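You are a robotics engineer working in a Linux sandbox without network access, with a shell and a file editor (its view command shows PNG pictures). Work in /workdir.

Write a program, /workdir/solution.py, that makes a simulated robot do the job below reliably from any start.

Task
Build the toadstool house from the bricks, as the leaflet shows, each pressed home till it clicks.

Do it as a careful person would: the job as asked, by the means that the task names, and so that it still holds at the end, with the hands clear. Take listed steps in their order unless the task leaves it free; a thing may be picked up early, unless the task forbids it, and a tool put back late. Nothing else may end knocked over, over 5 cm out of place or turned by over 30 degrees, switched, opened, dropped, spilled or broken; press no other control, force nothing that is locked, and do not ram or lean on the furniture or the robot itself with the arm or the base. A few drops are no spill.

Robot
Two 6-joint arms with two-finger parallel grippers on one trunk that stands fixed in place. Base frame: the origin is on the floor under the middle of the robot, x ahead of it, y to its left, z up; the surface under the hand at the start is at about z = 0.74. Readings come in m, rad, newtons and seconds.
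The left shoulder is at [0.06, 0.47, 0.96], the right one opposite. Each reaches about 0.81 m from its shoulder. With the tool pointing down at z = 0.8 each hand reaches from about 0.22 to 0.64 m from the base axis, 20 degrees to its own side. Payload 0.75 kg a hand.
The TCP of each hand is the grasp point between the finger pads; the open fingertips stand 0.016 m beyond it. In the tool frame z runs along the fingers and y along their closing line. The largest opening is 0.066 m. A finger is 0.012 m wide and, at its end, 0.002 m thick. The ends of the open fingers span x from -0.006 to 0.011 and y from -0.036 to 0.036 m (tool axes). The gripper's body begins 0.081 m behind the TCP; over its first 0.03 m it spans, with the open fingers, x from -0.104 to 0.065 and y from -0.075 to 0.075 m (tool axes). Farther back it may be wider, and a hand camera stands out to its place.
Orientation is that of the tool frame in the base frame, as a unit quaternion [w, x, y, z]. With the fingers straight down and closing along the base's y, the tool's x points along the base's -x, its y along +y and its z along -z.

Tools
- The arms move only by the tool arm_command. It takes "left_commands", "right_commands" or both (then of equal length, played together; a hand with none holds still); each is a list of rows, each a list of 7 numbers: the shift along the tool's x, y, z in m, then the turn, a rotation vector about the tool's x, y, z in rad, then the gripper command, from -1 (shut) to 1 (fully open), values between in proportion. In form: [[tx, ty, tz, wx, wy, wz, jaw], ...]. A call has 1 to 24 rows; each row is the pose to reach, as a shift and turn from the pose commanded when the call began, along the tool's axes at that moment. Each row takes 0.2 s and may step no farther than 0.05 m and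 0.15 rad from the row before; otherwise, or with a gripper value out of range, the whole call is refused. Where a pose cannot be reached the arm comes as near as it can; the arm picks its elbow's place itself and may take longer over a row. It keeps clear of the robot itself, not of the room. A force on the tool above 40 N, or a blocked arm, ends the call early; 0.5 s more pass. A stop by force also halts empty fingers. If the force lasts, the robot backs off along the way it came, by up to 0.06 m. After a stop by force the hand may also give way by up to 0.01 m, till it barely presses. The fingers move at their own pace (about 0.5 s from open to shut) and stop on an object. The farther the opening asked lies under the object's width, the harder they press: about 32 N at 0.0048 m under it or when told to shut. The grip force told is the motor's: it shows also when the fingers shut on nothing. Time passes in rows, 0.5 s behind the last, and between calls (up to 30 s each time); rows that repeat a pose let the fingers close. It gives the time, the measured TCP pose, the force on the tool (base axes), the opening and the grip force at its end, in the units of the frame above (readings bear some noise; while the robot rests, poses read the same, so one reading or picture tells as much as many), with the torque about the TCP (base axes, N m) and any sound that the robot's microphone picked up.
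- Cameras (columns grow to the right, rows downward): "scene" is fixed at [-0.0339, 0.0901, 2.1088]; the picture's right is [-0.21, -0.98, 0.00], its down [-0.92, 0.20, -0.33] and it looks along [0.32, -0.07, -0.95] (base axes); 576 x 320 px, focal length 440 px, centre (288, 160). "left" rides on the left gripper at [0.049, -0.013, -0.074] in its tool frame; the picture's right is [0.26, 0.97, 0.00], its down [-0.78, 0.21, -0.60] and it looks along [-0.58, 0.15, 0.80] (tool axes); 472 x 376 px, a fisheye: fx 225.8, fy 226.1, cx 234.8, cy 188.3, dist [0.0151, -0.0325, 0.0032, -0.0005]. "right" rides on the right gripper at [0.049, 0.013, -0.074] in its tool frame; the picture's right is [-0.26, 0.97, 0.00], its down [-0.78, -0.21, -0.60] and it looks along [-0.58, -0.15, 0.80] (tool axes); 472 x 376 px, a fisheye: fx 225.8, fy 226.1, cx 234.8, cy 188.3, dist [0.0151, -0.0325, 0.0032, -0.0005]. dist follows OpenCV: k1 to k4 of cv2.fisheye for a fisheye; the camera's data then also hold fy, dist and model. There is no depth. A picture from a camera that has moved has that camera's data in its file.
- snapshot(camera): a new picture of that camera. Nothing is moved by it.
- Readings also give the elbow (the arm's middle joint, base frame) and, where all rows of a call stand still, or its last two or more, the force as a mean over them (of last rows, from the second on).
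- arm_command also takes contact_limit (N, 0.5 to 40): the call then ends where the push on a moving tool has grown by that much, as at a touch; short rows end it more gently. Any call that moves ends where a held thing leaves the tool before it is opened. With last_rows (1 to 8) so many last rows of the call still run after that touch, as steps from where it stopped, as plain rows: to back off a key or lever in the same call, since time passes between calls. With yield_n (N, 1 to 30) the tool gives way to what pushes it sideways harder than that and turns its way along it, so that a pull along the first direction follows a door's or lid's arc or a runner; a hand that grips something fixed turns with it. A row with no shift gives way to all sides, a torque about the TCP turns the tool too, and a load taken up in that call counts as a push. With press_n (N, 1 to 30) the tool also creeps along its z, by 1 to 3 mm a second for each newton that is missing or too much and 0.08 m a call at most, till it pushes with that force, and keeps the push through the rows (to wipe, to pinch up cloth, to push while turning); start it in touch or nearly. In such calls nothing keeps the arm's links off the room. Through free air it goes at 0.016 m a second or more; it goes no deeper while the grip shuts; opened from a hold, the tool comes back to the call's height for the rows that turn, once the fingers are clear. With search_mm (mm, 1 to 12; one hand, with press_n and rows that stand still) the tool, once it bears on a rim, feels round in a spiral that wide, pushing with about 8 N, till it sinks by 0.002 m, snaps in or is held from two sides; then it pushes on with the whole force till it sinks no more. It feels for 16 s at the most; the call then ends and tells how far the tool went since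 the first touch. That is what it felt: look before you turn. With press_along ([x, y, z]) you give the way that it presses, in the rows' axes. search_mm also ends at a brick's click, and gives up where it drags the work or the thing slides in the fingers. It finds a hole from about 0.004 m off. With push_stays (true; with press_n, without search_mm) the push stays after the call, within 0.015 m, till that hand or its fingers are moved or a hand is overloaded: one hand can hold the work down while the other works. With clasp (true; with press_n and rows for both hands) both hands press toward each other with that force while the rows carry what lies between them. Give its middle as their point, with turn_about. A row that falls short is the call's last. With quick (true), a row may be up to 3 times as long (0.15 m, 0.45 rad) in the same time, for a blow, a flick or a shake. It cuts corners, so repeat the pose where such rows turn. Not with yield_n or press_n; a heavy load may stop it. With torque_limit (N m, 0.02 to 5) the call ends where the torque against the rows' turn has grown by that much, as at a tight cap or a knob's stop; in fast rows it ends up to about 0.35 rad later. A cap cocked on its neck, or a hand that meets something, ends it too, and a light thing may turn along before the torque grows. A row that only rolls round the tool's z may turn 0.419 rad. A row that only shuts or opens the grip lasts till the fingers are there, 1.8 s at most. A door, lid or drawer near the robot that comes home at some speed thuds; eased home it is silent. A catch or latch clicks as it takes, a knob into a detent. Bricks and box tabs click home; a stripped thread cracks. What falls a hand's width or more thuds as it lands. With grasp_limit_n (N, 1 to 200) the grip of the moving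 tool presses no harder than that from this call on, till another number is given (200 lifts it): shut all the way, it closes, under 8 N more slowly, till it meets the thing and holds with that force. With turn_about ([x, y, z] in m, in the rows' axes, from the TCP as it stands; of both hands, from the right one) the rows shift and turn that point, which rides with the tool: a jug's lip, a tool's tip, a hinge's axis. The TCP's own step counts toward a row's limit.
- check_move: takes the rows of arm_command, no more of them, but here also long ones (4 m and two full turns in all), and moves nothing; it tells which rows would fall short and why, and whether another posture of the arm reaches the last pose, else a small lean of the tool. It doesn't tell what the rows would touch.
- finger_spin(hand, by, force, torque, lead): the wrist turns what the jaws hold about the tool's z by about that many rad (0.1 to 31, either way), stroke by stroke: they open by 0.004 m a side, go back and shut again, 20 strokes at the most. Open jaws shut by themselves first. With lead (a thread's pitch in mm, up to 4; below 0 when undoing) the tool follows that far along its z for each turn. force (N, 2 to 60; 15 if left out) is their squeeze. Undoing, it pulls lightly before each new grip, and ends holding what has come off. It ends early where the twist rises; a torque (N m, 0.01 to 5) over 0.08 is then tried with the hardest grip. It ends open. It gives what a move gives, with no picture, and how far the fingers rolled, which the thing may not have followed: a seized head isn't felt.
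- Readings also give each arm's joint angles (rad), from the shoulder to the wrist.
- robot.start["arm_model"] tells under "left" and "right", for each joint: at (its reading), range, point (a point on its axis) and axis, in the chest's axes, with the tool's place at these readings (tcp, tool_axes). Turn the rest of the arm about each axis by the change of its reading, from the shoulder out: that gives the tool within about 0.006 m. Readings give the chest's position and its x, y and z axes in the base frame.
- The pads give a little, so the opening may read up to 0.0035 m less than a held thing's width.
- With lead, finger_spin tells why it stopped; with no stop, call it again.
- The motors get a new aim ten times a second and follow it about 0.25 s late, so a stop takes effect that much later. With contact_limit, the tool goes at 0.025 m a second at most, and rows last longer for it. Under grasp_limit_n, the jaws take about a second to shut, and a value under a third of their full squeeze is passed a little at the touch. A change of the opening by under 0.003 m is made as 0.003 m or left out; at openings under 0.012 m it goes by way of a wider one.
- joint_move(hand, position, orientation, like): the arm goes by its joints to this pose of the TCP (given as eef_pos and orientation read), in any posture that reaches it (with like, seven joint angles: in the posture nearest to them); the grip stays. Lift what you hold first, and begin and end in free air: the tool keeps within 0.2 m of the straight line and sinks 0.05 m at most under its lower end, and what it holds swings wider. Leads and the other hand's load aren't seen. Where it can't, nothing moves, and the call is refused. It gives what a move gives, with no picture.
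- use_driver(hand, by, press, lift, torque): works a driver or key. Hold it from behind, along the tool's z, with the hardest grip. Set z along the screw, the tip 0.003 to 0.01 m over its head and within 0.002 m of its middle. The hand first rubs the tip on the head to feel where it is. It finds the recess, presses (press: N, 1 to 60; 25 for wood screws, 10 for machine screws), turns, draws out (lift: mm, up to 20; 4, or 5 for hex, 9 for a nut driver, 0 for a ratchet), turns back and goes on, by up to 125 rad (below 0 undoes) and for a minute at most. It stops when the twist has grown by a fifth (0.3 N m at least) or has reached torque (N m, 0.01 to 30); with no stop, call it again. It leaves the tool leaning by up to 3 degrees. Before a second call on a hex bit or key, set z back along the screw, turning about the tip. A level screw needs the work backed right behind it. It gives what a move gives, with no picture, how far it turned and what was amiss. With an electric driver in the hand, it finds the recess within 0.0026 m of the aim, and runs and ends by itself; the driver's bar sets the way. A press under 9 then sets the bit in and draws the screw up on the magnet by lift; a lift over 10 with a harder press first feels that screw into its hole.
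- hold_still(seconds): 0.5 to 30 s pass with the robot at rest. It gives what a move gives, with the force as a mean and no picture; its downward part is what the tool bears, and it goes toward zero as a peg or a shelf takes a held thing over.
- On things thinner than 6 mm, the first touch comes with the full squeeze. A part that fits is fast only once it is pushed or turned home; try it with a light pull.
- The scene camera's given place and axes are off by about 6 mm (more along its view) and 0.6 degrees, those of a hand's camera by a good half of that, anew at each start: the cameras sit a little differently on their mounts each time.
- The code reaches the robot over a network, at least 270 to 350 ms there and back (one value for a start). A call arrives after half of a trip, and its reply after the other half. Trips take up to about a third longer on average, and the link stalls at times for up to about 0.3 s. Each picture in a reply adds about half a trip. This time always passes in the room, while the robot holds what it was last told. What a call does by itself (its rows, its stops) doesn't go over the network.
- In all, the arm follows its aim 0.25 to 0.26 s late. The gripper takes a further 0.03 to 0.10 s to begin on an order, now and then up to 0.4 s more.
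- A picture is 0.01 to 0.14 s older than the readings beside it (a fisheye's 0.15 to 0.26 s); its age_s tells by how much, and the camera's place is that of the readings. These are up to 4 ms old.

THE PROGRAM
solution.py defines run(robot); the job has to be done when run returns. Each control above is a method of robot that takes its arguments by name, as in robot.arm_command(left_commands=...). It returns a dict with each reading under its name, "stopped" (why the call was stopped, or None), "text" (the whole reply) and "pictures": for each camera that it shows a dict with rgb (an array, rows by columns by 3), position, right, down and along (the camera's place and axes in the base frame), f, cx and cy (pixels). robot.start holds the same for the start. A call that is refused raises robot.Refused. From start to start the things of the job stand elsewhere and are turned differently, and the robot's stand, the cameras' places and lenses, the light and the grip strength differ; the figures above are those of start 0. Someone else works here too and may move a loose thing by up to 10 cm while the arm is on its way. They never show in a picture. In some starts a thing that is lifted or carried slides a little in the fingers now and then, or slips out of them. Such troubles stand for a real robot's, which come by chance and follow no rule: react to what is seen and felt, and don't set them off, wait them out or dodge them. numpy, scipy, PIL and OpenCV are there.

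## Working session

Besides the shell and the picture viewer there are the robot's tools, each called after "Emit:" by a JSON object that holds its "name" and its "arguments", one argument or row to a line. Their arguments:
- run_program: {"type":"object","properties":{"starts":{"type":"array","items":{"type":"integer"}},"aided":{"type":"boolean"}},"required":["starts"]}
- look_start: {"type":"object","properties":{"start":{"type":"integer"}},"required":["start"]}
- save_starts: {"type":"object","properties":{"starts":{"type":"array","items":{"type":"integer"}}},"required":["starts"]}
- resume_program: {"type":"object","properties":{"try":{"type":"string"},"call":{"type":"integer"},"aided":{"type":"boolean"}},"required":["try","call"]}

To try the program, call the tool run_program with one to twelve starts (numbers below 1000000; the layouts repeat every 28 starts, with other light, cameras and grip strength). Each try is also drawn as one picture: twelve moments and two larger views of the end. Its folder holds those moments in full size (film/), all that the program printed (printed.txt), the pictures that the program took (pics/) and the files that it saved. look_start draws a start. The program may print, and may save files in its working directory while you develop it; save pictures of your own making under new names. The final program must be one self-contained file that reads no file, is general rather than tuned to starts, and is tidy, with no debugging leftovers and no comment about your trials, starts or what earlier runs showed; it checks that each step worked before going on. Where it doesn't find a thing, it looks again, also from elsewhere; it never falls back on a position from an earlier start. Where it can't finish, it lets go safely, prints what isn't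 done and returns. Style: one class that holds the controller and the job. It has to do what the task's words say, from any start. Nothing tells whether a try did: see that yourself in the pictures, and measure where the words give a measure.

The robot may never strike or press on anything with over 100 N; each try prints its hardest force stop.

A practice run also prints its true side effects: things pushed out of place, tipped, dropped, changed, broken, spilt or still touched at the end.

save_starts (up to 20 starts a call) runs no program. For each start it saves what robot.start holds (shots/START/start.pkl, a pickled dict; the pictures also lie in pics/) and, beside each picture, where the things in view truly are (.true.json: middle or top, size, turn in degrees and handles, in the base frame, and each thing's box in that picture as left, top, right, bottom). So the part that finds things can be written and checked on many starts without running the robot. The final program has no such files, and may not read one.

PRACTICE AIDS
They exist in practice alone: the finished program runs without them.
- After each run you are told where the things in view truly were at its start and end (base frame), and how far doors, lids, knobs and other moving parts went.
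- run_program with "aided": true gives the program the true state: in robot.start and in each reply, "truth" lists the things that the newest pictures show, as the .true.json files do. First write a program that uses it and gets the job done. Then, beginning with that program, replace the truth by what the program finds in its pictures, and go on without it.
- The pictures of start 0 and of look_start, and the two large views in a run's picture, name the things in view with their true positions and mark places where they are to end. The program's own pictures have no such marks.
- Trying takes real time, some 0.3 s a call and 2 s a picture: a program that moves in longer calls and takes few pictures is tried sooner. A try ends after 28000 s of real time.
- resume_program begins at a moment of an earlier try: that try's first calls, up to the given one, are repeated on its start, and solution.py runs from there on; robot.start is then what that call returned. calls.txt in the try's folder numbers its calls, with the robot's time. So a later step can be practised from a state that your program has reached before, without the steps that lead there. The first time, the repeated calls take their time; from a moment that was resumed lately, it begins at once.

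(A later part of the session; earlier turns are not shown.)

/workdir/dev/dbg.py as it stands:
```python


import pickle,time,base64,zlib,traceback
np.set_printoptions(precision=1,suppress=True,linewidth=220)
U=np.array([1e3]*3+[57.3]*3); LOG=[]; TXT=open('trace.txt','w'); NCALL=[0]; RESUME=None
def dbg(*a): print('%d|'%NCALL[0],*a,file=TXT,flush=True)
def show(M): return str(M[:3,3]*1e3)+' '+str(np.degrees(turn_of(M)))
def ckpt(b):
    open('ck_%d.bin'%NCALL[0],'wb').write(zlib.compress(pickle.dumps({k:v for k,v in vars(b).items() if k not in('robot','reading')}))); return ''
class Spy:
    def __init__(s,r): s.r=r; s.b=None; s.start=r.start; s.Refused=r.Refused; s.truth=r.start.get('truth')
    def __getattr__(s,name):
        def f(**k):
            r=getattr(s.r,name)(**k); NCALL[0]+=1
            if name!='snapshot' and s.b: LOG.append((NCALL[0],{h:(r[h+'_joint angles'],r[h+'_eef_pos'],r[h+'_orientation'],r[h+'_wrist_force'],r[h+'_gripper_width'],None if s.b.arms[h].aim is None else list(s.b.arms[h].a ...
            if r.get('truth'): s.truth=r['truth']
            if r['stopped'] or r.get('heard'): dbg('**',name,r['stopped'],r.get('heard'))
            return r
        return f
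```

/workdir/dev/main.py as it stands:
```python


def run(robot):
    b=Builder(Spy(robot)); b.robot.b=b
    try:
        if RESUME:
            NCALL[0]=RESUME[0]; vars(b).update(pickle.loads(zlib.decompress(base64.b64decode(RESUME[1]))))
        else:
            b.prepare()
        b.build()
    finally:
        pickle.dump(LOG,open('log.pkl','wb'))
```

Emit:
{"name": "resume_program", "arguments": {
  "try": "027_start16",
  "call": 186
}}

```text
start 16: the program ran to its end; ended at 1071 s after 387 calls; force stops 0; side effects: none; picture: runs/030_start16/film.png
truly, at the start (base frame, m): green base plate middle [0.321, -0.119, 0.745], turned -150.0 degrees; white two-by-two brick middle [0.517, 0.005, 0.752], turned 138.0 degrees; white two-by-two brick middle [0.457, -0.309, 0.752], turned 129.0 degrees; yellow two-by-two brick middle [0.419, -0.387, 0.752], turned -39.0 degrees; yellow two-by-two brick middle [0.526, 0.114, 0.752], turned 133.0 degrees; white two-by-six arch brick middle [0.398, 0.056, 0.752], turned 71.0 degrees; red two-by-four brick middle [0.43, 0.397, 0.752], turned -115.0 degrees; red two-by-four brick middle [0.452, -0.164, 0.752], turned -4.0 degrees; white two-by-two brick middle [0.526, -0.136, 0.752], turned 120.0 degrees; red two-by-two brick middle [0.419, 0.296, 0.752], turned 35.0 degrees; red two-by-two sloped brick middle [0.491, 0.216, 0.752], turned 135.0 degrees; red two-by-two sloped brick middle [0.322, -0.381, 0.752], turned -142.0 degrees; red two-by-two brick middle [0.35, 0.223, 0.752], turned -38.0 degrees; red two-by-two sloped brick middle [0.467, -0.066, 0.752], turned -77.0 degrees; white two-by-two sloped brick middle [0.271, 0.129, 0.752], turned -104.0 degrees; red two-by-four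 building plate middle [0.272, 0.328, 0.745], turned 166.0 degrees
truly, at the end (base frame, m): green base plate middle [0.392, 0.075, 0.745], turned -137.0 degrees; white two-by-two brick middle [0.427, 0.085, 0.758], turned -137.0 degrees; white two-by-two brick middle [0.415, 0.074, 0.835], turned -137.0 degrees; yellow two-by-two brick middle [0.38, 0.041, 0.777], turned -137.0 degrees; yellow two-by-two brick middle [0.427, 0.085, 0.777], turned -137.0 degrees; white two-by-six arch brick middle [0.403, 0.063, 0.797], turned 43.0 degrees; red two-by-four brick middle [0.427, 0.085, 0.816], turned -137.0 degrees; red two-by-four brick middle [0.38, 0.041, 0.816], turned 43.0 degrees; white two-by-two brick middle [0.38, 0.041, 0.758], turned 43.0 degrees; red two-by-two brick middle [0.403, 0.063, 0.854], turned -47.0 degrees; red two-by-two sloped brick middle [0.427, 0.085, 0.854], turned 43.0 degrees; red two-by-two brick middle [0.392, 0.052, 0.835], turned -137.0 degrees; red two-by-two sloped brick middle [0.368, 0.03, 0.835], turned -137.0 degrees; white two-by-two sloped brick middle [0.38, 0.041, 0.854], turned -137.0 degrees; red two-by-four building plate middle [0.404, 0.063, 0.867], turned 43.0 degrees; orange round brick middle [0.405, 0.131, 0.758], turned -47.0 degrees
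The house is built.
```

```bash
cd /workdir && ls && ls src dev bak && wc -l src/* && cat dev/mk.sh && cp -r src bak/src_030
```

```text
__pycache__
bak
dev
pics
runs
shots
solution.py
src
start0
bak:
src_014
src_015
src_016
src_017
src_027

dev:
band.py
base.py
cal14.pkl
cam.py
cls1.py
col.py
dbg.py
e1.py
e2.py
e3.py
e4.py
ed.py
exp_common.py
kin.py
kp.py
layouts.pkl
lg.py
lib.py
main.py
mk.sh
mont.py
p1.py
pic.py
pr.py
proto.py
s1.py
s2.py
s3.py
sync.py
t1.py
t2.py
t3.py
t4.py
t5.py
t6.py
t7.py
t8.py
tr.sh
tries.py
vis.py

src:
a_geometry.py
b_shapes.py
c_vision.py
d_arm.py
e_room.py
f_find.py
g_plan.py
k_control.py
l_job.py
   80 src/a_geometry.py
   83 src/b_shapes.py
  204 src/c_vision.py
  111 src/d_arm.py
   77 src/e_room.py
   71 src/f_find.py
  120 src/g_plan.py
  389 src/k_control.py
  641 src/l_job.py
 1776 total
#!/bin/sh
# mk.sh [run_dir call]
cd /workdir && cat src/[a-z]_*.py dev/dbg.py dev/main.py > solution.py
if [ -n "$2" ]; then echo "RESUME=($2,'$(base64 -w0 runs/$1/ck_$2.bin)')" >> solution.py; fi
if [ -n "$3" ]; then cat $3 >> solution.py; fi
python -m py_compile solution.py && wc solution.py
```

```bash
cd /workdir && cat src/a_* src/b_* src/c_*
```

```text
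"""Builds the toadstool house of the leaflet from toy bricks with two arms and their cameras."""
from itertools import islice
from types import SimpleNamespace as Record

import cv2
import numpy as np
from scipy.spatial.transform import Rotation

TABLE = 0.74
PITCH, BRICK_H, PLATE_H = 0.016, 0.0192, 0.0064
STUD_H, STUD_R, HOLE_R = 0.0042, 0.0047, 0.0030
WIDE, FORCE_LIMIT = 0.066, 36
UP = np.array([0.0, 0.0, 1.0])
DOWN = np.diag([-1.0, 1.0, -1.0])


# ---------------------------------------------------------------- rigid motions

def turn(vector):
    return Rotation.from_rotvec(vector).as_matrix()


def turn_of(matrix):
    return Rotation.from_matrix(matrix[:3, :3]).as_rotvec()


def rot_y(angle):
    c, s = np.cos(angle), np.sin(angle)
    return np.array([[c, 0, s], [0, 1, 0], [-s, 0, c]])


def rot_z(angle):
    c, s = np.cos(angle), np.sin(angle)
    return np.array([[c, -s, 0], [s, c, 0], [0, 0, 1]])


def pose(rotation=np.eye(3), place=(0, 0, 0)):
    result = np.eye(4)
    result[:3, :3], result[:3, 3] = rotation, place
    return result


def shift(x=0.0, y=0.0, z=0.0):
    return pose(place=(x, y, z))


def on_table(xy, yaw):
    return pose(rot_z(yaw), (xy[0], xy[1], TABLE))


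def inverse(frame):
    return pose(frame[:3, :3].T, -frame[:3, :3].T @ frame[:3, 3])


def apply(frame, points):
    return np.asarray(points) @ frame[:3, :3].T + frame[:3, 3]


def yaw_of(frame):
    return np.arctan2(frame[1, 0], frame[0, 0])


def gap(a, b):
    """The shift and turn that take frame b to frame a, in the axes that both are given in."""
    return np.r_[a[:3, 3] - b[:3, 3], turn_of(a[:3, :3] @ b[:3, :3].T)]


def nudged(frame, step):
    return pose(turn(step[3:]) @ frame[:3, :3], frame[:3, 3] + step[:3])


def grid(*axes):
    return np.stack(np.meshgrid(*axes, indexing="ij"), -1).reshape(-1, len(axes))


def span(half, step):
    return np.arange(-np.floor(half / step + 1e-6), np.floor(half / step + 1e-6) + 1) * step


norm = np.linalg.norm


# ---------------------------------------------------------------- the bricks' shapes

EDGE, STUD, HOLE = 0, 1, 2


def make_shape(columns, rows, height, form="box"):
    """A brick about the middle of its foot: convex solids, edge samples and skin samples."""
    a, b, h = columns * PITCH / 2 - 1e-4, rows * PITCH / 2 - 1e-4, height
    studs = grid(np.arange(columns) - (columns - 1) / 2, np.arange(rows) - (rows - 1) / 2, [0]) * PITCH + h * UP
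    edges, solids = [], []

    def line(p, q):
        p, q = np.array(p), np.array(q)
        count = max(1, int(norm(q - p) / 0.0025))
        edges.extend(np.r_[p + (q - p) * (i + 0.5) / count, (q - p) / norm(q - p), EDGE] for i in range(count))

    def circle(centre, radius, count, role):
        for t in (np.arange(count) + 0.5) * 2 * np.pi / count:
            edges.append(np.r_[centre + radius * np.array([np.cos(t), np.sin(t), 0]), -np.sin(t), np.cos(t), 0, role])

    profile = [(-a, 0), (a, 0), (a, h), (-a, h)]
    if form == "slope":
        profile, studs = [(-a, 0), (a, 0), (a, 0.0067), (0, h), (-a, h)], studs[studs[:, 0] < 0]
    prisms, sides = [profile], list(zip(profile, profile[1:] + profile[:1]))
    if form == "arch":
        c = a - PITCH
        prisms = [[(x0, z), (x1, z), (x1, h), (x0, h)] for x0, x1, z in ((-a, -c, 0), (c, a, 0), (-c, c, 0.0128))]
        sides = sides[1:] + [((-a, 0), (-c, 0)), ((c, 0), (a, 0))]
    if form == "round":
        t = np.arange(16) * np.pi / 8
        solids.append(np.r_[np.c_[np.cos(t), np.sin(t), 0 * t, 0 * t - 0.985 * a], [[0, 0, -1, 0], [0, 0, 1, -h]]])
        for z in (0, h):
            circle(z * UP, a, 40, EDGE)
    else:
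        for (x0, z0), (x1, z1) in sides:
            for y in (-b, b):
                line((x0, y, z0), (x1, y, z1))
        for x, z in profile:
            line((x, -b, z), (x, b, z))
        for prism in prisms:
            planes = [[0, 1, 0, -b], [0, -1, 0, -b]]
            for (x0, z0), (x1, z1) in zip(prism, prism[1:] + prism[:1]):
                n = np.array([z1 - z0, x0 - x1]) / np.hypot(z1 - z0, x0 - x1)
                planes.append([n[0], 0, n[1], -n @ (x0, z0)])
            solids.append(np.array(planes))
    for stud in studs:
        circle(stud + STUD_H * UP, STUD_R, 10, STUD)
        circle(stud + STUD_H * UP, HOLE_R, 10, HOLE)
    edges = np.array(edges)
    edges[:, :3] *= 0.992 if form == "round" else 1
    inner = grid(span(a - 0.002, 0.0045), span(b - 0.002, 0.0045), np.arange(0.002, h, 0.005))
    inner = inner[np.any([(inner @ s[:, :3].T + s[:, 3]).max(1) < -0.001 for s in solids], 0)]
    ring = grid(span(a + 0.006, 0.003), span(b + 0.006, 0.003), [0.002, h])
    beyond = norm(ring[:, :2], axis=1) - a if form == "round" else (np.abs(ring[:, :2]) - (a, b)).max(1)
    return Record(half=np.array([a, b]), height=h, studs=studs, solids=solids, edges=edges, inner=inner,
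                  ring=ring[(beyond > 0.0015) & (beyond < 0.0055)], corners=grid([-a, a], [-b, b], [0, h + STUD_H]),
                  period={"slope": 2 * np.pi}.get(form, np.pi / 2 if columns == rows else np.pi))


SHAPES = {"base": make_shape(8, 6, PLATE_H), "2x2": make_shape(2, 2, BRICK_H), "2x4": make_shape(4, 2, BRICK_H),
          "flat": make_shape(4, 2, PLATE_H), "slope": make_shape(2, 2, BRICK_H, "slope"),
          "arch": make_shape(6, 2, BRICK_H, "arch"), "round": make_shape(2, 2, BRICK_H, "round")}


def hides(shape, frame, points, eye, through=False):
    """Which points the shape hides from the eye; with through, which sight lines meet it at all."""
    points, eye = apply(inverse(frame), points), apply(inverse(frame), eye)
    way = eye - points
    first = -9.0 if through else 0.0
    hidden = np.zeros(len(points), bool)
    for planes in shape.solids:
        rate = way @ planes[:, :3].T
        rate[np.abs(rate) < 1e-12] = 1e-12
        t = -(points @ planes[:, :3].T + planes[:, 3] + (-0.001 if through else 0.0002)) / rate
        hidden |= np.where(rate < 0, t, first).max(1).clip(first) < np.where(rate > 0, t, 1).min(1)
    for part in (0.15, 0.55, 0.95):
        t = (shape.height + STUD_H * part - points[:, 2]) / np.where(np.abs(way[:, 2]) < 1e-9, 1e-9, way[:, 2])
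        at = points[:, :2] + t[:, None] * way[:, :2]
        near = (t > first) & (t < 1) & (np.abs(at) < shape.half + 0.001).all(1)
        hidden[near] |= (norm(at[near, None] - shape.studs[:, :2], axis=2) < STUD_R + 0.0004).any(1)
    return hidden


# ---------------------------------------------------------------- pictures

HUES = {"red": (0, 26), "orange": (-49, 20), "yellow": (-86, 17), "green": (-153, 35), "blue": (122, 35)}
COLOURS = list(HUES) + ["white"]


def given_pose(picture):
    u, _, v = np.linalg.svd(np.stack([picture["right"], picture["down"], picture["along"]], 1))
    return pose(u @ v, picture["position"])


def project(view, points):
    lens, local = view.lens, apply(inverse(view.pose), points)
    if "dist" not in lens:
        return local[..., :2] / local[..., 2:] * lens["f"] + (lens["cx"], lens["cy"])
    radius = np.hypot(local[..., 0], local[..., 1]) + 1e-12
    angle = np.arctan2(radius, local[..., 2])
    scale = angle * np.polyval(np.r_[lens["dist"][::-1], 1], np.minimum(angle, 1.5) ** 2) / radius
    return local[..., :2] * scale[..., None] * (lens["f"], lens["fy"]) + (lens["cx"], lens["cy"])


def unproject(view, pixels, height):
    """Where the sight lines of the pixels meet the level plane at this height."""
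    lens = view.lens
    flat = (np.asarray(pixels, float) - (lens["cx"], lens["cy"])) / (lens["f"], lens.get("fy", lens["f"]))
    way = np.concatenate([flat, np.ones_like(flat[..., :1])], -1)
    if "dist" in lens:
        angle = radius = norm(flat, axis=-1, keepdims=True) + 1e-12
        for _ in range(5):
            angle = np.minimum(radius / np.polyval(np.r_[lens["dist"][::-1], 1], angle ** 2), 1.5)
        way = np.concatenate([flat / radius * np.sin(angle), np.cos(angle)], -1)
    way = way @ view.pose[:3, :3].T
    return view.pose[:3, 3] + way * (height - view.pose[2, 3]) / np.minimum(way[..., 2:], -1e-3)


def lookup(layer, pixels):
    rows = np.clip(pixels[..., 1] + 0.5, 0, layer.shape[0] - 1).astype(int)
    return layer[rows, np.clip(pixels[..., 0] + 0.5, 0, layer.shape[1] - 1).astype(int)]


def make_view(picture, camera=None):
    """A picture with its camera's pose, the parts of it that the robot covers, and its colour and edge layers."""
    view = Record(lens=picture, pose=given_pose(picture) if camera is None else camera)
    image = view.image = cv2.GaussianBlur(picture["rgb"].astype(np.float32), (0, 0), 0.7)
    top, low = image.max(2), image.min(2)
    pixels = grid(np.arange(image.shape[1], step=4), np.arange(image.shape[0], step=4))
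    floor = unproject(view, pixels, TABLE)
    plain = lookup((low > 70) & (low > 0.5 * top), pixels)
    work = plain & (np.abs(floor[:, :2] - (0.43, 0.03)) < (0.17, 0.5)).all(1)
    table = view.table = np.median(lookup(image, pixels[work if work.sum() > 200 else plain | ~plain.any()]), 0) + 1
    dark = (top < min(105, 0.52 * table.max())) & (top - low < 14 + 0.15 * top)
    dark = cv2.morphologyEx(dark.astype(np.uint8), cv2.MORPH_OPEN, np.ones((3, 3), np.uint8))
    _, labels, stats, _ = cv2.connectedComponentsWithStats(dark)
    robot = (stats[:, 4] > 600)[labels] & (labels > 0)
    view.clear = cv2.dilate(robot.astype(np.uint8), np.ones((7, 7), np.uint8)) == 0
    view.clear[:3] = view.clear[-3:] = view.clear[:, :3] = view.clear[:, -3:] = False
    logs = np.log(image / table + 0.06)
    redness, blueness = logs[..., 0] - logs[..., 1], logs[..., 2] - logs[..., 1]
    chroma, hue = np.hypot(redness, blueness), np.degrees(np.arctan2(blueness, redness))
    strong = np.clip((chroma - 0.3) / 0.25, 0, 1)
    layers = [strong * (np.abs((hue - middle + 180) % 360 - 180) < half) for middle, half in HUES.values()]
    view.pale = (0.9 * blueness - 0.4 * redness) * (1 - strong)
    layers.append(np.clip(view.pale / 0.11, 0, 1))
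    view.colours = np.stack(layers, 2).astype(np.float32)
    gx, gy = (cv2.Sobel(image, cv2.CV_32F, *order) / 8 for order in ((1, 0), (0, 1)))
    power = (gx * gx + gy * gy).sum(2, keepdims=True)
    view.grain = np.stack([(gx * gx - gy * gy).sum(2), 2 * (gx * gy).sum(2)], 2) / (power + 5.0 ** 2)
    return view


def unhidden(view, points, solids, through=False):
    keep = np.ones(len(points), bool)
    for kind, frame in solids:
        keep[keep] = ~hides(SHAPES[kind], frame, points[keep], view.pose[:3, 3], through)
    return keep


def visible_edges(view, parts, frame, others, masked=True):
    """Rows of point, direction and role, in the frame's axes, of the parts' edges that the camera can see."""
    edges = np.vstack([np.c_[apply(p.pose, e[:, :3]), e[:, 3:6] @ p.pose[:3, :3].T, e[:, 6]]
                       for p in parts for e in [SHAPES[p.kind].edges]])
    if masked:
        edges = edges[lookup(view.clear, project(view, apply(frame, edges[:, :3])))]
    return edges[unhidden(view, apply(frame, edges[:, :3]), [(p.kind, frame @ p.pose) for p in parts] + list(others))]


def across(view, frame, edges):
    """The edge samples in the room and in the picture, and their normals there (inward on a circle)."""
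    points = apply(frame, edges[:, :3])
    pixels = project(view, points)
    along = project(view, points + 1e-4 * edges[:, 3:6] @ frame[:3, :3].T) - pixels
    return points, pixels, along[:, ::-1] * (1, -1) / (norm(along, axis=1, keepdims=True) + 1e-12)


def edge_offsets(view, pixels, normals, roles, reach):
    """How far along its normal each sample's edge lies in the picture, and how much to trust that."""
    steps = span(reach + 0.5, 0.5)
    at = (pixels[:, None] + steps[:, None] * normals[:, None]).astype(np.float32)
    profile = cv2.remap(view.image, at[..., 0], at[..., 1], cv2.INTER_LINEAR, borderMode=cv2.BORDER_REPLICATE)
    slope, steps = profile[:, 2:] - profile[:, :-2], steps[1:-1]
    signed = slope.sum(2) / np.sqrt(3) * np.where(roles == HOLE, -1, 1)[:, None]
    power = np.where(roles[:, None] == EDGE, norm(slope, axis=2), signed.clip(0))
    left, middle, right = power[:, :-2], power[:, 1:-1], power[:, 2:]
    merit = ((middle >= left) & (middle > right)) * np.sqrt(middle) * np.exp(-0.72 * (steps[1:-1] / reach) ** 2)
    best = (np.arange(len(pixels)), merit.argmax(1))
    left, middle, right = left[best], middle[best], right[best]
    offsets = steps[1:-1][best[1]] + 0.25 * (left - right) / np.minimum(left - 2 * middle + right, -1e-6)
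    return offsets.clip(-reach, reach), (merit[best] > 0) * middle ** 2 / (middle ** 2 + 8.0 ** 2)


def fit_edges(view, edges_at, frame, spread, reaches=(4, 3, 2, 2, 1.5)):
    """Moves the frame till its edges lie on those of the picture; spread is its doubt along and about its axes."""
    start, edges = frame, None
    axes = np.kron(np.eye(2), start[:3, :3])
    prior = axes @ np.diag(np.asarray(spread, float) ** -2) @ axes.T
    for index, reach in enumerate(reaches):
        edges = edges_at(frame) if index % 2 == 0 else edges
        if len(edges) < 12:
            return Record(pose=start, match=0.0, count=0, information=np.zeros((6, 6)))
        points, pixels, normals = across(view, frame, edges)
        offsets, trust = edge_offsets(view, pixels, normals, edges[:, 6], reach)
        rates = np.stack([((project(view, points + 1e-5 * d) - pixels) * normals).sum(1) * 1e5 for d in np.eye(3)], 1)
        rates = np.c_[rates, np.cross(points - frame[:3, 3], rates)]
        step = np.zeros(6)
        for power in (1, 1, 2, 2):
            weights = trust / (1 + ((offsets - rates @ step) / (0.25 * reach)) ** 2) ** power
            information = rates.T @ (rates * weights[:, None])
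            step = np.linalg.solve(information + prior, rates.T @ (weights * offsets) - prior @ gap(frame, start))
        frame = nudged(frame, step)
    match = float(np.mean(trust * (np.abs(offsets - rates @ step) < 0.8)))
    return Record(pose=frame, match=match, count=len(edges), information=information)


def colour_samples(view, parts, frame, others):
    """Points, in the frame's axes, that should show a part's colour (weight above 0) or should not (below 0)."""
    points, colours, weights = [], [], []
    solids = [(p.kind, frame @ p.pose) for p in parts]
    for index, part in enumerate(parts):
        shape = SHAPES[part.kind]
        rest = solids[:index] + solids[index + 1:] + list(others)
        inner, ring = apply(part.pose, shape.inner), apply(part.pose, shape.ring)
        inner = inner[unhidden(view, apply(frame, inner), rest)]
        ring = ring[unhidden(view, apply(frame, ring), solids + list(others), through=True)]
        for chosen, sign in ((inner, 1.0), (ring, -1.0)):
            points.append(chosen)
            colours += [COLOURS.index(part.colour)] * len(chosen)
            weights += [sign] * len(chosen)
    return np.vstack(points), np.array(colours, int), np.array(weights)


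def colour_score(view, samples, frame, moves):
    """For each shift of the frame: the share of right colour within the outline, less that just outside it."""
    points, colours, signs = samples
    pixels = project(view, apply(frame, points) + moves[:, None])
    shown = np.take_along_axis(lookup(view.colours, pixels), colours[None, :, None], 2)[..., 0]
    clear = lookup(view.clear, pixels)
    inside, outside = (((shown * clear) @ side) / np.maximum(clear @ side, 0.35 * side.sum() + 1)
                       for side in (1.0 * (signs > 0), 1.0 * (signs < 0)))
    return inside - outside


def thinned(count, most):
    return np.random.default_rng(0).permutation(count)[:most]


def search(view, parts, guess, reach, yaws, others=(), keep=2):
    """The likeliest frames within reach of the guess, turned by any of the yaws, by colour and run of the edges."""
    step = max(0.002, reach / 12)
    moves = grid(span(reach, step), span(reach, step), [0])
    blur = 0.5 * step * view.lens["f"] / norm(guess[:3, 3] - view.pose[:3, 3])
    grain = cv2.GaussianBlur(view.grain * view.clear[..., None], (0, 0), max(blur, 0.5))
    found = []
    for yaw in yaws:
        frame = pose(rot_z(yaw) @ guess[:3, :3], guess[:3, 3])
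        edges = visible_edges(view, parts, frame, others, masked=False)
        points, _, normals = across(view, frame, edges[thinned(len(edges), 260)])
        doubled = np.c_[normals[:, 0] ** 2 - normals[:, 1] ** 2, 2 * normals.prod(1)]
        score = (lookup(grain, project(view, points + moves[:, None])) * doubled).sum((1, 2)) / max(len(points), 1)
        samples = colour_samples(view, parts, frame, others)
        score += 0.6 * colour_score(view, [s[thinned(len(s), 260)] for s in samples], frame, moves)
        found += [(score[i], moves[i], yaw) for i in np.argsort(-score)[:12]]
    best = []
    for _, move, yaw in sorted(found, key=lambda entry: -entry[0]):
        if len(best) < keep and all(norm(move - m) > 3 * step or abs(yaw - y) > 0.4 for m, y in best):
            best.append((move, yaw))
    return [pose(rot_z(yaw) @ guess[:3, :3], guess[:3, 3] + move) for move, yaw in best]


def locate(view, parts, guesses, spread, others=(), masked=True):
    """The best fit of the parts from any of the guesses; its merit joins the edges' and the colours' match."""
    def edges_at(frame):
        return visible_edges(view, parts, frame, others, masked)

    fits = [fit_edges(view, edges_at, guess, spread, (5, 4, 3, 3, 2, 2, 1.5)) for guess in guesses]
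    for fit in fits:
        fit.colour = colour_score(view, colour_samples(view, parts, fit.pose, others), fit.pose, np.zeros((1, 3)))[0]
        fit.merit = fit.match + 0.5 * fit.colour
    return max(fits, key=lambda fit: fit.merit)


def part(kind, colour, frame=np.eye(4)):
    return Record(kind=kind, colour=colour, pose=frame)
```

```bash
cd /workdir && cat src/d_* src/e_* src/f_* src/g_*
```

```text
# ---------------------------------------------------------------- the arms

SIDE = {"left": 1, "right": -1}
SHOULDER = {hand: np.array([0.06, 0.47 * side, 0.96]) for hand, side in SIDE.items()}
PARKED = {hand: pose(DOWN, (0.3, 0.47 * side, 1.0)) for hand, side in SIDE.items()}
UPPER_ARM, FOREARM, HAND = np.array([0.0595, 0, 0.3]), 0.3, 0.1997
JOINT_LOW = np.array([-3.05, -1.815, 0.035, -3.05, -1.83, -3.05])
JOINT_HIGH = np.array([3.05, 1.2217, 2.62, 3.05, 2.199, 3.05])
CHEST, CHEST_FACING = np.array([0.179, 0, 0.833]), rot_y(-0.4)[:, 0]


def chain(hand, q):
    """The tool's frame at the joint angles (waist, shoulder, elbow, roll, wrist, spin), and its Jacobian."""
    waist = rot_z(q[0])
    elbow = SHOULDER[hand] + waist @ rot_y(q[1]) @ UPPER_ARM
    forearm = waist @ rot_y(q[1] + q[2])
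    wrist = elbow + FOREARM * forearm[:, 2]
    rolled = forearm @ rot_z(q[3])
    tool = rolled @ rot_y(q[4]) @ rot_z(q[5])
    tip = wrist + HAND * tool[:, 2]
    axes = np.array([UP, waist[:, 1], waist[:, 1], forearm[:, 2], rolled[:, 1], tool[:, 2]])
    levers = tip - np.array([SHOULDER[hand], SHOULDER[hand], elbow, wrist, wrist, wrist])
    return pose(tool, tip), np.c_[np.cross(axes, levers), axes].T


def joints_for(hand, tool):
    """The joint angles, elbow up, for this frame of the tool; out of reach, the arm is stretched toward it."""
    wrist = tool[:3, 3] - HAND * tool[:3, 2] - SHOULDER[hand]
    upper, crank = norm(UPPER_ARM), np.arctan2(UPPER_ARM[0], UPPER_ARM[2])
    cosine = (wrist @ wrist - upper ** 2 - FOREARM ** 2) / (2 * upper * FOREARM)
    bend, waist = np.arccos(np.clip(cosine, -1, 0.99)), np.arctan2(wrist[1], wrist[0])
    rise = np.arctan2(norm(wrist[:2]), wrist[2]) - np.arctan2(FOREARM * np.sin(bend), upper + FOREARM * np.cos(bend))
    rest = (rot_z(waist) @ rot_y(rise + bend)).T @ tool[:3, :3]
    return np.array([waist, rise - crank, bend + crank, np.arctan2(rest[1, 2], rest[0, 2]),
                     np.arccos(np.clip(rest[2, 2], -1, 1)), np.arctan2(rest[2, 1], -rest[2, 0])])


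def body_margin(tool):
    """How far the rim of the gripper's body stays from the slanted plane that the robot keeps clear before its trunk."""
    return CHEST_FACING @ (apply(tool, -0.078 * UP) - CHEST) - 0.078 * norm(np.cross(CHEST_FACING, tool[:3, 2]))


def joint_margin(hand, tool):
    """How far, in rad, the joints stay from their ends, a stretched elbow, a straight wrist and the trunk."""
    q = joints_for(hand, tool)
    return min((q - JOINT_LOW).min(), (JOINT_HIGH - q).min(), q[2] - 0.4, q[4] - 0.15, 1.9 - abs(q[3]),
               6 * (body_margin(tool) - 0.012))


def reading_pose(reading, hand):
    rotation = Rotation.from_quat(np.roll(reading[hand + "_orientation"], -1)).as_matrix()
    return pose(rotation, reading[hand + "_eef_pos"])


# The open fingers' tips in the tool's frame: the outline that the hand's camera sees of each.
FINGERTIP = np.array([[10.9, 43.6, 1], [9.05, 33, 16], [-1.25, 33, 16], [-6.6, 34.4, 1]]) / 1000


def camera_mount(picture, tool):
    """The camera's frame in the tool's, corrected by where the open fingertips show in its picture."""
    view, edges = make_view(picture), []
    for side in (-1, 1):
        corners = (FINGERTIP * (1, side, 1))[::-side]
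        edges += [np.r_[a + (b - a) * t, (b - a) / norm(b - a), STUD]
                  for a, b in zip(corners, corners[1:]) for t in np.linspace(0.15, 0.85, 8)]
    edges = np.array(edges)
    moves = grid(span(0.009, 0.001), span(0.009, 0.001), span(0.008, 0.002))
    normals = across(view, tool, edges)[2]
    pixels = project(view, apply(tool, edges[:, :3] + moves[:, None]))
    brightness = view.image.max(2)
    contrast = (lookup(brightness, pixels + 2 * normals) - lookup(brightness, pixels - 2 * normals)).clip(-30, 50)
    start = tool @ shift(*moves[contrast.mean(1).argmax()])
    seen = fit_edges(view, lambda _: edges, start, [0.006] * 3 + [1e-5] * 3, (3, 2.5, 2, 2)).pose
    return inverse(seen) @ view.pose


# The joints' stiffness in N m/rad, and how far a joint's aim leads it when it moves back or forth, in rad.
STIFFNESS = np.array([43, 265, 360, 37, 37, 10])


def leads(hand, q):
    reach = norm(chain(hand, q)[0][:2, 3] - SHOULDER[hand][:2])
    return np.array([[-2.6, -8 - 66 * reach, -12, -0.5, -6.5, -3.6], [2.3, 5 - 20 * reach, 3.5, 1.0, 1.8, 2.2]]) / 1000


def easy_aim(hand, q):
    """The aims under which the joints stay where they are."""
    return q + leads(hand, q).mean(0) * (1, 1, 1, 1, 0, 1)


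# How far an arm may truly be from its readings: joint offsets, sag with reach, the tool's seat, and a local rest.
ARM_DOUBT = np.array([0.02] + [0.03] * 7 + [0.002] * 3 + [0.007] * 3 + [0.0007] * 3 + [0.003] * 3)
LOCAL = slice(14, 20)


def true_tool(hand, q, errors):
    reach = norm(chain(hand, q)[0][:2, 3] - SHOULDER[hand][:2]) - 0.5
    tool = chain(hand, q + errors[:6] + reach * np.r_[0, errors[6:8], 0, 0, 0])[0]
    return nudged(tool @ nudged(np.eye(4), errors[8:14]), errors[LOCAL])


PAD, TIP = (0.002, 0, 0.011), (0.009, 0, 0.016)


def grasp_frame(x, y, tips, heading, lean):
    """The tool over a point, fingers leaning toward the heading, with their lowest corner at the height tips."""
    tool = pose(rot_z(heading) @ rot_y(-lean) @ DOWN)
    pad, corner = apply(tool, [PAD, TIP])
    return shift(x - pad[0], y - pad[1], tips - corner[2]) @ tool


# ---------------------------------------------------------------- the room

CELL = 0.002
CELLS = grid(np.arange(-0.8, 0.8, CELL), np.arange(0, 1.1, CELL))[:, ::-1].reshape(800, 550, 2)
SHEET, SHEET_LEAN = np.array([0.425, 0.30]), np.radians(30)

# The gripper's body, its camera and what lies behind them, as points in the tool's frame.
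BODY = np.vstack([grid(np.linspace(-0.104, 0.065, 9), np.linspace(-0.075, 0.075, 8), [-0.078]),
                  grid([0.04, 0.055, 0.07], span(0.03, 0.015), [-0.069]), grid([0.085], span(0.03, 0.015), [-0.09]),
                  grid(np.linspace(-0.13, 0.08, 8), span(0.06, 0.03), [-0.14]), grid(*[span(0.05, 0.025)] * 2, [-0.2])])


def cell_of(points):
    return (points[..., :2] - CELLS[0, 0]) / CELL


def hand_points(opening):
    across_, out, side, back = grid(np.linspace(0, 1, 4), [0, 0.5, 1], [-1, 1], np.linspace(0, 0.31, 10) ** 2).T
    x = (1 - across_) * (-0.002 - 0.36 * back) + across_ * (0.009 + 0.13 * back)
    y = side * (opening / 2 + out * np.minimum(0.003 + 0.6 * back, 0.042))
    return np.vstack([np.c_[x, y, 0.016 - back], BODY])


def clearance(heights, hand, tool, points):
    """How high the points that ride with the tool, and the forearm, stay above the map of heights."""
    wrist = tool[:3, 3] - HAND * tool[:3, 2]
    forearm = wrist + np.outer(np.linspace(0, 0.4, 10), (SHOULDER[hand] - wrist) * (1, 1, 0)) - 0.05 * UP
    points = np.vstack([apply(tool, points), forearm])
    return (points[:, 2] - lookup(heights, cell_of(points))).min()


def height_map(ground, solids, margin):
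    """The heights of the ground and the solids on it, each grown sideways by the margin."""
    heights = ground.copy()
    for kind, frame in sorted(solids, key=lambda solid: apply(solid[1], SHAPES[solid[0]].corners)[:, 2].max()):
        corners = apply(frame, SHAPES[kind].corners)
        cv2.fillConvexPoly(heights, cv2.convexHull(cell_of(corners).round().astype(np.int32)), corners[:, 2].max())
    size = 2 * round(margin / CELL) + 1
    return cv2.dilate(np.maximum(heights, ground), cv2.getStructuringElement(cv2.MORPH_ELLIPSE, (size, size)))


def on_sheet(flat):
    """Points of the leaflet, given from its middle, in the frame of its lower edge."""
    up = flat[:, 1] + SHEET[1] / 2
    return np.c_[up * np.sin(SHEET_LEAN), flat[:, 0], up * np.cos(SHEET_LEAN)]


def ground_with(leaflet):
    behind, aside = np.moveaxis((CELLS - leaflet[:2, 3]) @ leaflet[:2, :2], 2, 0) + [[[0.008]], [[0]]]
    under = (behind > 0) & (behind < 0.35) & (np.abs(aside) < SHEET[0] / 2 + 0.012)
    return (TABLE + under * np.minimum(0.01 + behind / np.tan(SHEET_LEAN), 0.275)).astype(np.float32)


def find_leaflet(view):
    """The frame of the leaflet's lower edge: a sheet full of print, lighter than what lies round it."""
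    grey = view.image.min(2)
    paper = cv2.morphologyEx(grey, cv2.MORPH_CLOSE, np.ones((27, 27), np.uint8))
    ink = cv2.GaussianBlur(((grey < 0.65 * paper) & view.clear).astype(np.float32), (0, 0), 4).clip(0, 0.2) - 0.06
    light = cv2.GaussianBlur(np.log(view.image[..., 2] + 20), (0, 0), 1)
    flat = grid(span(0.25, 0.025), span(0.175, 0.025))
    beyond = (np.abs(flat) - SHEET / 2).max(1)
    points, signs = on_sheet(flat), 1.0 * (beyond < -0.014) - (beyond > 0.004)
    border = grid(np.linspace(-1, 1, 20), [-1, 1])
    rims = [on_sheet(np.vstack([border, border[:, ::-1]]) * (SHEET / 2 + out)) for out in (-0.006, 0.006)]
    best = on_table((0.7, 0.05), 0)
    for reach, step, swing, weight in ((0.36, 0.02, 0.8, 0), (0.05, 0.005, 0.24, 1.5), (0.008, 0.002, 0.03, 1.5)):
        moves, found = grid(span(reach, step), span(reach, step), [0]), []
        for frame in (best @ pose(rot_z(yaw)) for yaw in span(swing, swing / 8)):
            face, inner, outer = (project(view, apply(frame, p) + moves[:, None]) for p in (points, *rims))
            edge = (lookup(light, inner) - lookup(light, outer)).clip(-0.15, 0.15)
            score = lookup(ink * view.clear, face) @ signs
            score += weight * (edge * lookup(view.clear, inner) * lookup(view.clear, outer)).sum(1)
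            found.append((score.max(), shift(*moves[score.argmax()]) @ frame))
        score, best = max(found, key=lambda entry: entry[0])
    return best if score > 15 else None


# ---------------------------------------------------------------- finding bricks

NEAR = 0.30


def outline(view, points, grow=0):
    """The part of the picture that a convex body with these corners covers."""
    a, b = np.triu_indices(len(points), 1)
    points = np.vstack([points[a] + t * (points[b] - points[a]) for t in np.linspace(0, 1, 5)])
    mask = np.zeros(view.clear.shape, np.uint8)
    points = points[apply(inverse(view.pose), points)[:, 2] > 0.01]
    if len(points):
        hull = cv2.convexHull(project(view, points).round().astype(np.int32))
        cv2.fillConvexPoly(mask, hull, 1)
        cv2.polylines(mask, [hull], True, 1, 2 * grow + 1)
    return mask > 0


def patches(view, covered, reach):
    """Colour, place and area of each brick-sized patch within reach of the camera."""
    floor = np.dstack([CELLS[::2, ::2], np.full(CELLS[::2, ::2].shape[:2], TABLE + 0.012)])
    pixels = project(view, floor)
    ahead = apply(inverse(view.pose), floor)
    free = lookup(view.clear & ~covered, pixels) & (ahead[..., 2] > 0.3 * norm(ahead, axis=2))
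    free &= (norm(ahead, axis=2) < reach + 0.06) & (np.abs(floor[..., :2] - (0.5, 0)) < (0.33, 0.68)).all(2)
    coloured = cv2.dilate(view.colours[..., :-1].max(2), np.ones((5, 5))) > 0.3
    usual = cv2.medianBlur((128 + 300 * view.pale).clip(0, 255).astype(np.uint8), 91) / 300 - 128 / 300
    white = (cv2.GaussianBlur(view.pale, (0, 0), 1) > usual.clip(-0.08, 0.04) + 0.06) & ~coloured
    found = []
    for index, colour in enumerate(COLOURS):
        mask = (lookup(white if colour == "white" else view.colours[..., index] > 0.5, pixels) & free).astype(np.uint8)
        for operation in (cv2.MORPH_CLOSE, cv2.MORPH_OPEN):
            mask = cv2.morphologyEx(mask, operation, np.ones((3, 3), np.uint8))
        _, _, stats, middles = cv2.connectedComponentsWithStats(mask)
        for cells, middle in zip(stats[1:, 4], middles[1:]):
            place, area = np.r_[CELLS[0, 0] + 2 * CELL * middle, TABLE], cells * (2 * CELL) ** 2
            if 0.0005 < area < (0.02 if colour == "green" else 0.009) and norm(place - view.pose[:3, 3]) < reach:
                found.append(Record(colour=colour, place=place, area=area))
    return found


def share_shown(view, parts, frame):
    """How much of the parts' outline lies in the clear part of the picture."""
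    return lookup(view.clear, project(view, apply(frame, SHAPES[parts[0].kind].ring))).mean()


def dark_holes(view, shape, frame):
    """The count of the studs whose holes show dark, less that of the studs that show none."""
    angles = np.arange(8) * np.pi / 4
    tops, rim = shape.studs + STUD_H * UP, 0.0043 * np.c_[np.cos(angles), np.sin(angles), 0 * angles]
    holes, rims, grey = project(view, apply(frame, tops)), project(view, apply(frame, tops[:, None] + rim)), view.image.sum(2)
    contrast = 1 - lookup(grey, holes) / (np.median(lookup(grey, rims), 1) + 1)
    return (np.clip(contrast / 0.06, 0, 2) - 1) @ lookup(view.clear, holes)


def identify(view, parts, place, others):
    """The best fit of the parts, turned any way, near this place, with the evidence that it is they."""
    shape = SHAPES[parts[0].kind]
    yaws = np.arange(0, (shape.period if len(parts) == 1 else 2 * np.pi) - 0.01, np.pi / (12 if shape.half[0] < 0.04 else 20))
    guesses = search(view, parts, on_table(place, 0), 0.007 + 0.35 * shape.half[0], yaws, others)
    fit = locate(view, parts, guesses, [0.01, 0.01, 0.003, 0.03, 0.03, 0.2], others)
    fit.parts = parts
    fit.evidence = fit.count * (fit.match - 0.4) + 100 * fit.colour + 10 * dark_holes(view, shape, fit.pose)
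    return fit


def convincing(parts, fit):
    needed = 0.2 if any(p.colour == "white" for p in parts) else max(1.15 - fit.match, 0.45)
    return fit.count > 40 and fit.match > 0.38 and fit.colour > needed


# ---------------------------------------------------------------- the leaflet's steps

# The round bricks go in beside the finished house: the hand leans away from it, turned and tilted by so much.
ROUND_WAYS = [(0.7, 0.47), (0.35, 0.47), (0.0, 0.5), (-0.25, 0.61)]


def make_step(colour, kind, column, level, row=3.5):
    """A brick with its middle at this column and row of the base plate; slopes fall away from the house's middle."""
    place = ((column - 3.5) * PITCH, (row - 2.5) * PITCH, PLATE_H + level * BRICK_H)
    step = part(kind, colour, pose(rot_z(np.pi * (column < 3.5)), place))
    step.ways = [(0, 0), (np.pi, 0)]
    if kind == "round":
        step.ways = [(np.sign(place[0]) * (np.pi / 2 + inward), lean) for inward, lean in ROUND_WAYS]
    step.grasps = [grasp_frame(0, 0, finger_height(kind), heading, lean) for heading, lean in step.ways]
    return step


def finger_height(kind):
    return 0.001 if kind == "flat" else 0.0075


STEPS = [make_step(*entry) for entry in (
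    ("white", "2x2", 1.5, 0), ("white", "2x2", 5.5, 0), ("yellow", "2x2", 1.5, 1), ("yellow", "2x2", 5.5, 1),
    ("white", "arch", 3.5, 2), ("red", "2x4", 1.5, 3), ("red", "2x4", 5.5, 3),
    ("white", "2x2", 2.5, 4), ("red", "2x2", 4.5, 4), ("red", "slope", 0.5, 4), ("red", "slope", 6.5, 4),
    ("red", "2x2", 3.5, 5), ("red", "slope", 1.5, 5), ("white", "slope", 5.5, 5), ("red", "flat", 3.5, 6),
    ("orange", "round", 0.5, 0, 0.5), ("blue", "round", 6.5, 0, 0.5))]
BASE = part("base", "green")


def alike(a, b):
    return (a.kind, a.colour) == (b.kind, b.colour)


def heading_to(hand, point):
    return np.arctan2(point[1] - SHOULDER[hand][1], point[0] - SHOULDER[hand][0])


def reach_to(hand, points):
    return norm(np.asarray(points)[..., :2] - SHOULDER[hand][:2], axis=-1)


def twins(kind, frame):
    """All frames in which the brick looks the same."""
    return [frame @ pose(rot_z(yaw)) for yaw in np.arange(0, 6.2, SHAPES[kind].period)]


def between(a, b, count):
    return [nudged(a, t * gap(b, a)) for t in np.linspace(0, 1, count)]


def opening_for(hand, tool, heights, askew=False):
    """The widest opening at which the hand can come to this pose round a brick, or 0."""
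    if joint_margin(hand, tool) > 0:
        for opening in (0.056,) if askew else (0.048, 0.042, 0.038):
            points = hand_points(opening)
            if min(clearance(heights, hand, tool @ shift(z=-back), points) for back in (0, 0.02)) > 0:
                return opening
    return 0


def ways_to_take(hand, kind, frame, heights):
    """The grasps by which the hand can take a brick: the tool in its frame, before and after the fingers turn it."""
    shape, far = SHAPES[kind], reach_to(hand, frame[:3, 3])
    square = shape.half[0] < PITCH
    for skew, lean in grid([0, 0.15, -0.15, 0.3, -0.3, 0.5, -0.5][:7 if square else 5], [0, 0.2, 0.38, 0.54, 0.68, 0.85]):
        for x in {0, (PITCH - shape.half[0]).round(3) * (lean > 0.5), (0.009 - shape.half[0]).round(3) * (lean > 0.8)}:
            for quarter in range(0, 4, 1 if square else 2) if far + x < 0.61 + 0.2 * lean else ():
                tips = finger_height("flat" if kind == "slope" and quarter % 2 else kind)
                before, after = (pose(rot_z(quarter * np.pi / 2)) @ grasp_frame(x, 0, tips, heading, lean)
                                 for heading in (skew, skew * (kind == "round")))
                if opening_for(hand, frame @ before, heights, not np.allclose(before, after)):
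                    risk = 3 * abs(skew) + (tips < finger_height(kind)) + 0.5 * (shape.half[0] + x < 0.012)
                    yield Record(lean=lean, before=before, after=after, risk=risk)


def stud_pairs(kind, heading, point, weight=120):
    """The pairs of studs that the fingertips can rest on, those nearest to this heading and point first."""
    studs, pairs = SHAPES[kind].studs + STUD_H * UP, []
    for a, b in zip(*np.triu_indices(len(studs), 1)):
        apart, middle = studs[b] - studs[a], (studs[a] + studs[b]) / 2
        swing = (np.arctan2(apart[1], apart[0]) - heading) % np.pi - np.pi / 2
        if norm(apart) < 0.059:
            pairs.append(Record(place=middle + 0.003 * rot_z(heading + swing)[:, 0], heading=heading + swing,
                                opening=norm(apart) - 0.0025,
                                cost=2 * abs(swing) + weight * norm(middle[:2] - point) - 20 * norm(apart)))
    return sorted(pairs, key=lambda pair: pair.cost)


def touch_on(hand, frame, pair, leans, heights):
    """The tool, in the thing's frame, with its fingertips on the studs at the first lean that will do, or None."""
    points = hand_points(pair.opening)
    for lean in leans:
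        touch = grasp_frame(*pair.place, pair.heading, lean)
        if joint_margin(hand, frame @ touch) > 0.05 and clearance(heights, hand, frame @ touch, points) > 0.001:
            return touch
    return None


def house_solids(site, steps):
    return [(step.kind, site @ step.pose) for step in steps]


def building_grasp(hand, site, step):
    """The step's grasp that leaves the joints room and leans least across the arm, and that room."""
    def room(grasp):
        tool = site @ step.pose @ grasp
        margin = min(joint_margin(hand, tool), joint_margin(hand, shift(z=0.03) @ tool), 0.2)
        return margin, -round(abs(rot_z(heading_to(hand, tool[:3, 3]))[:, 1] @ tool[:3, 2]), 3)

    grasp = max(step.grasps, key=room)
    return grasp, room(grasp)[0]


def can_build(hand, site, steps, ground, margin):
    """Whether the hand reaches the steps on a base plate at this site, with the leaflet out of the way."""
    return all(room > margin and clearance(ground, hand, site @ step.pose @ grasp, hand_points(0.048)) > 0.01
               for step in steps for grasp, room in [building_grasp(hand, site, step)])
```

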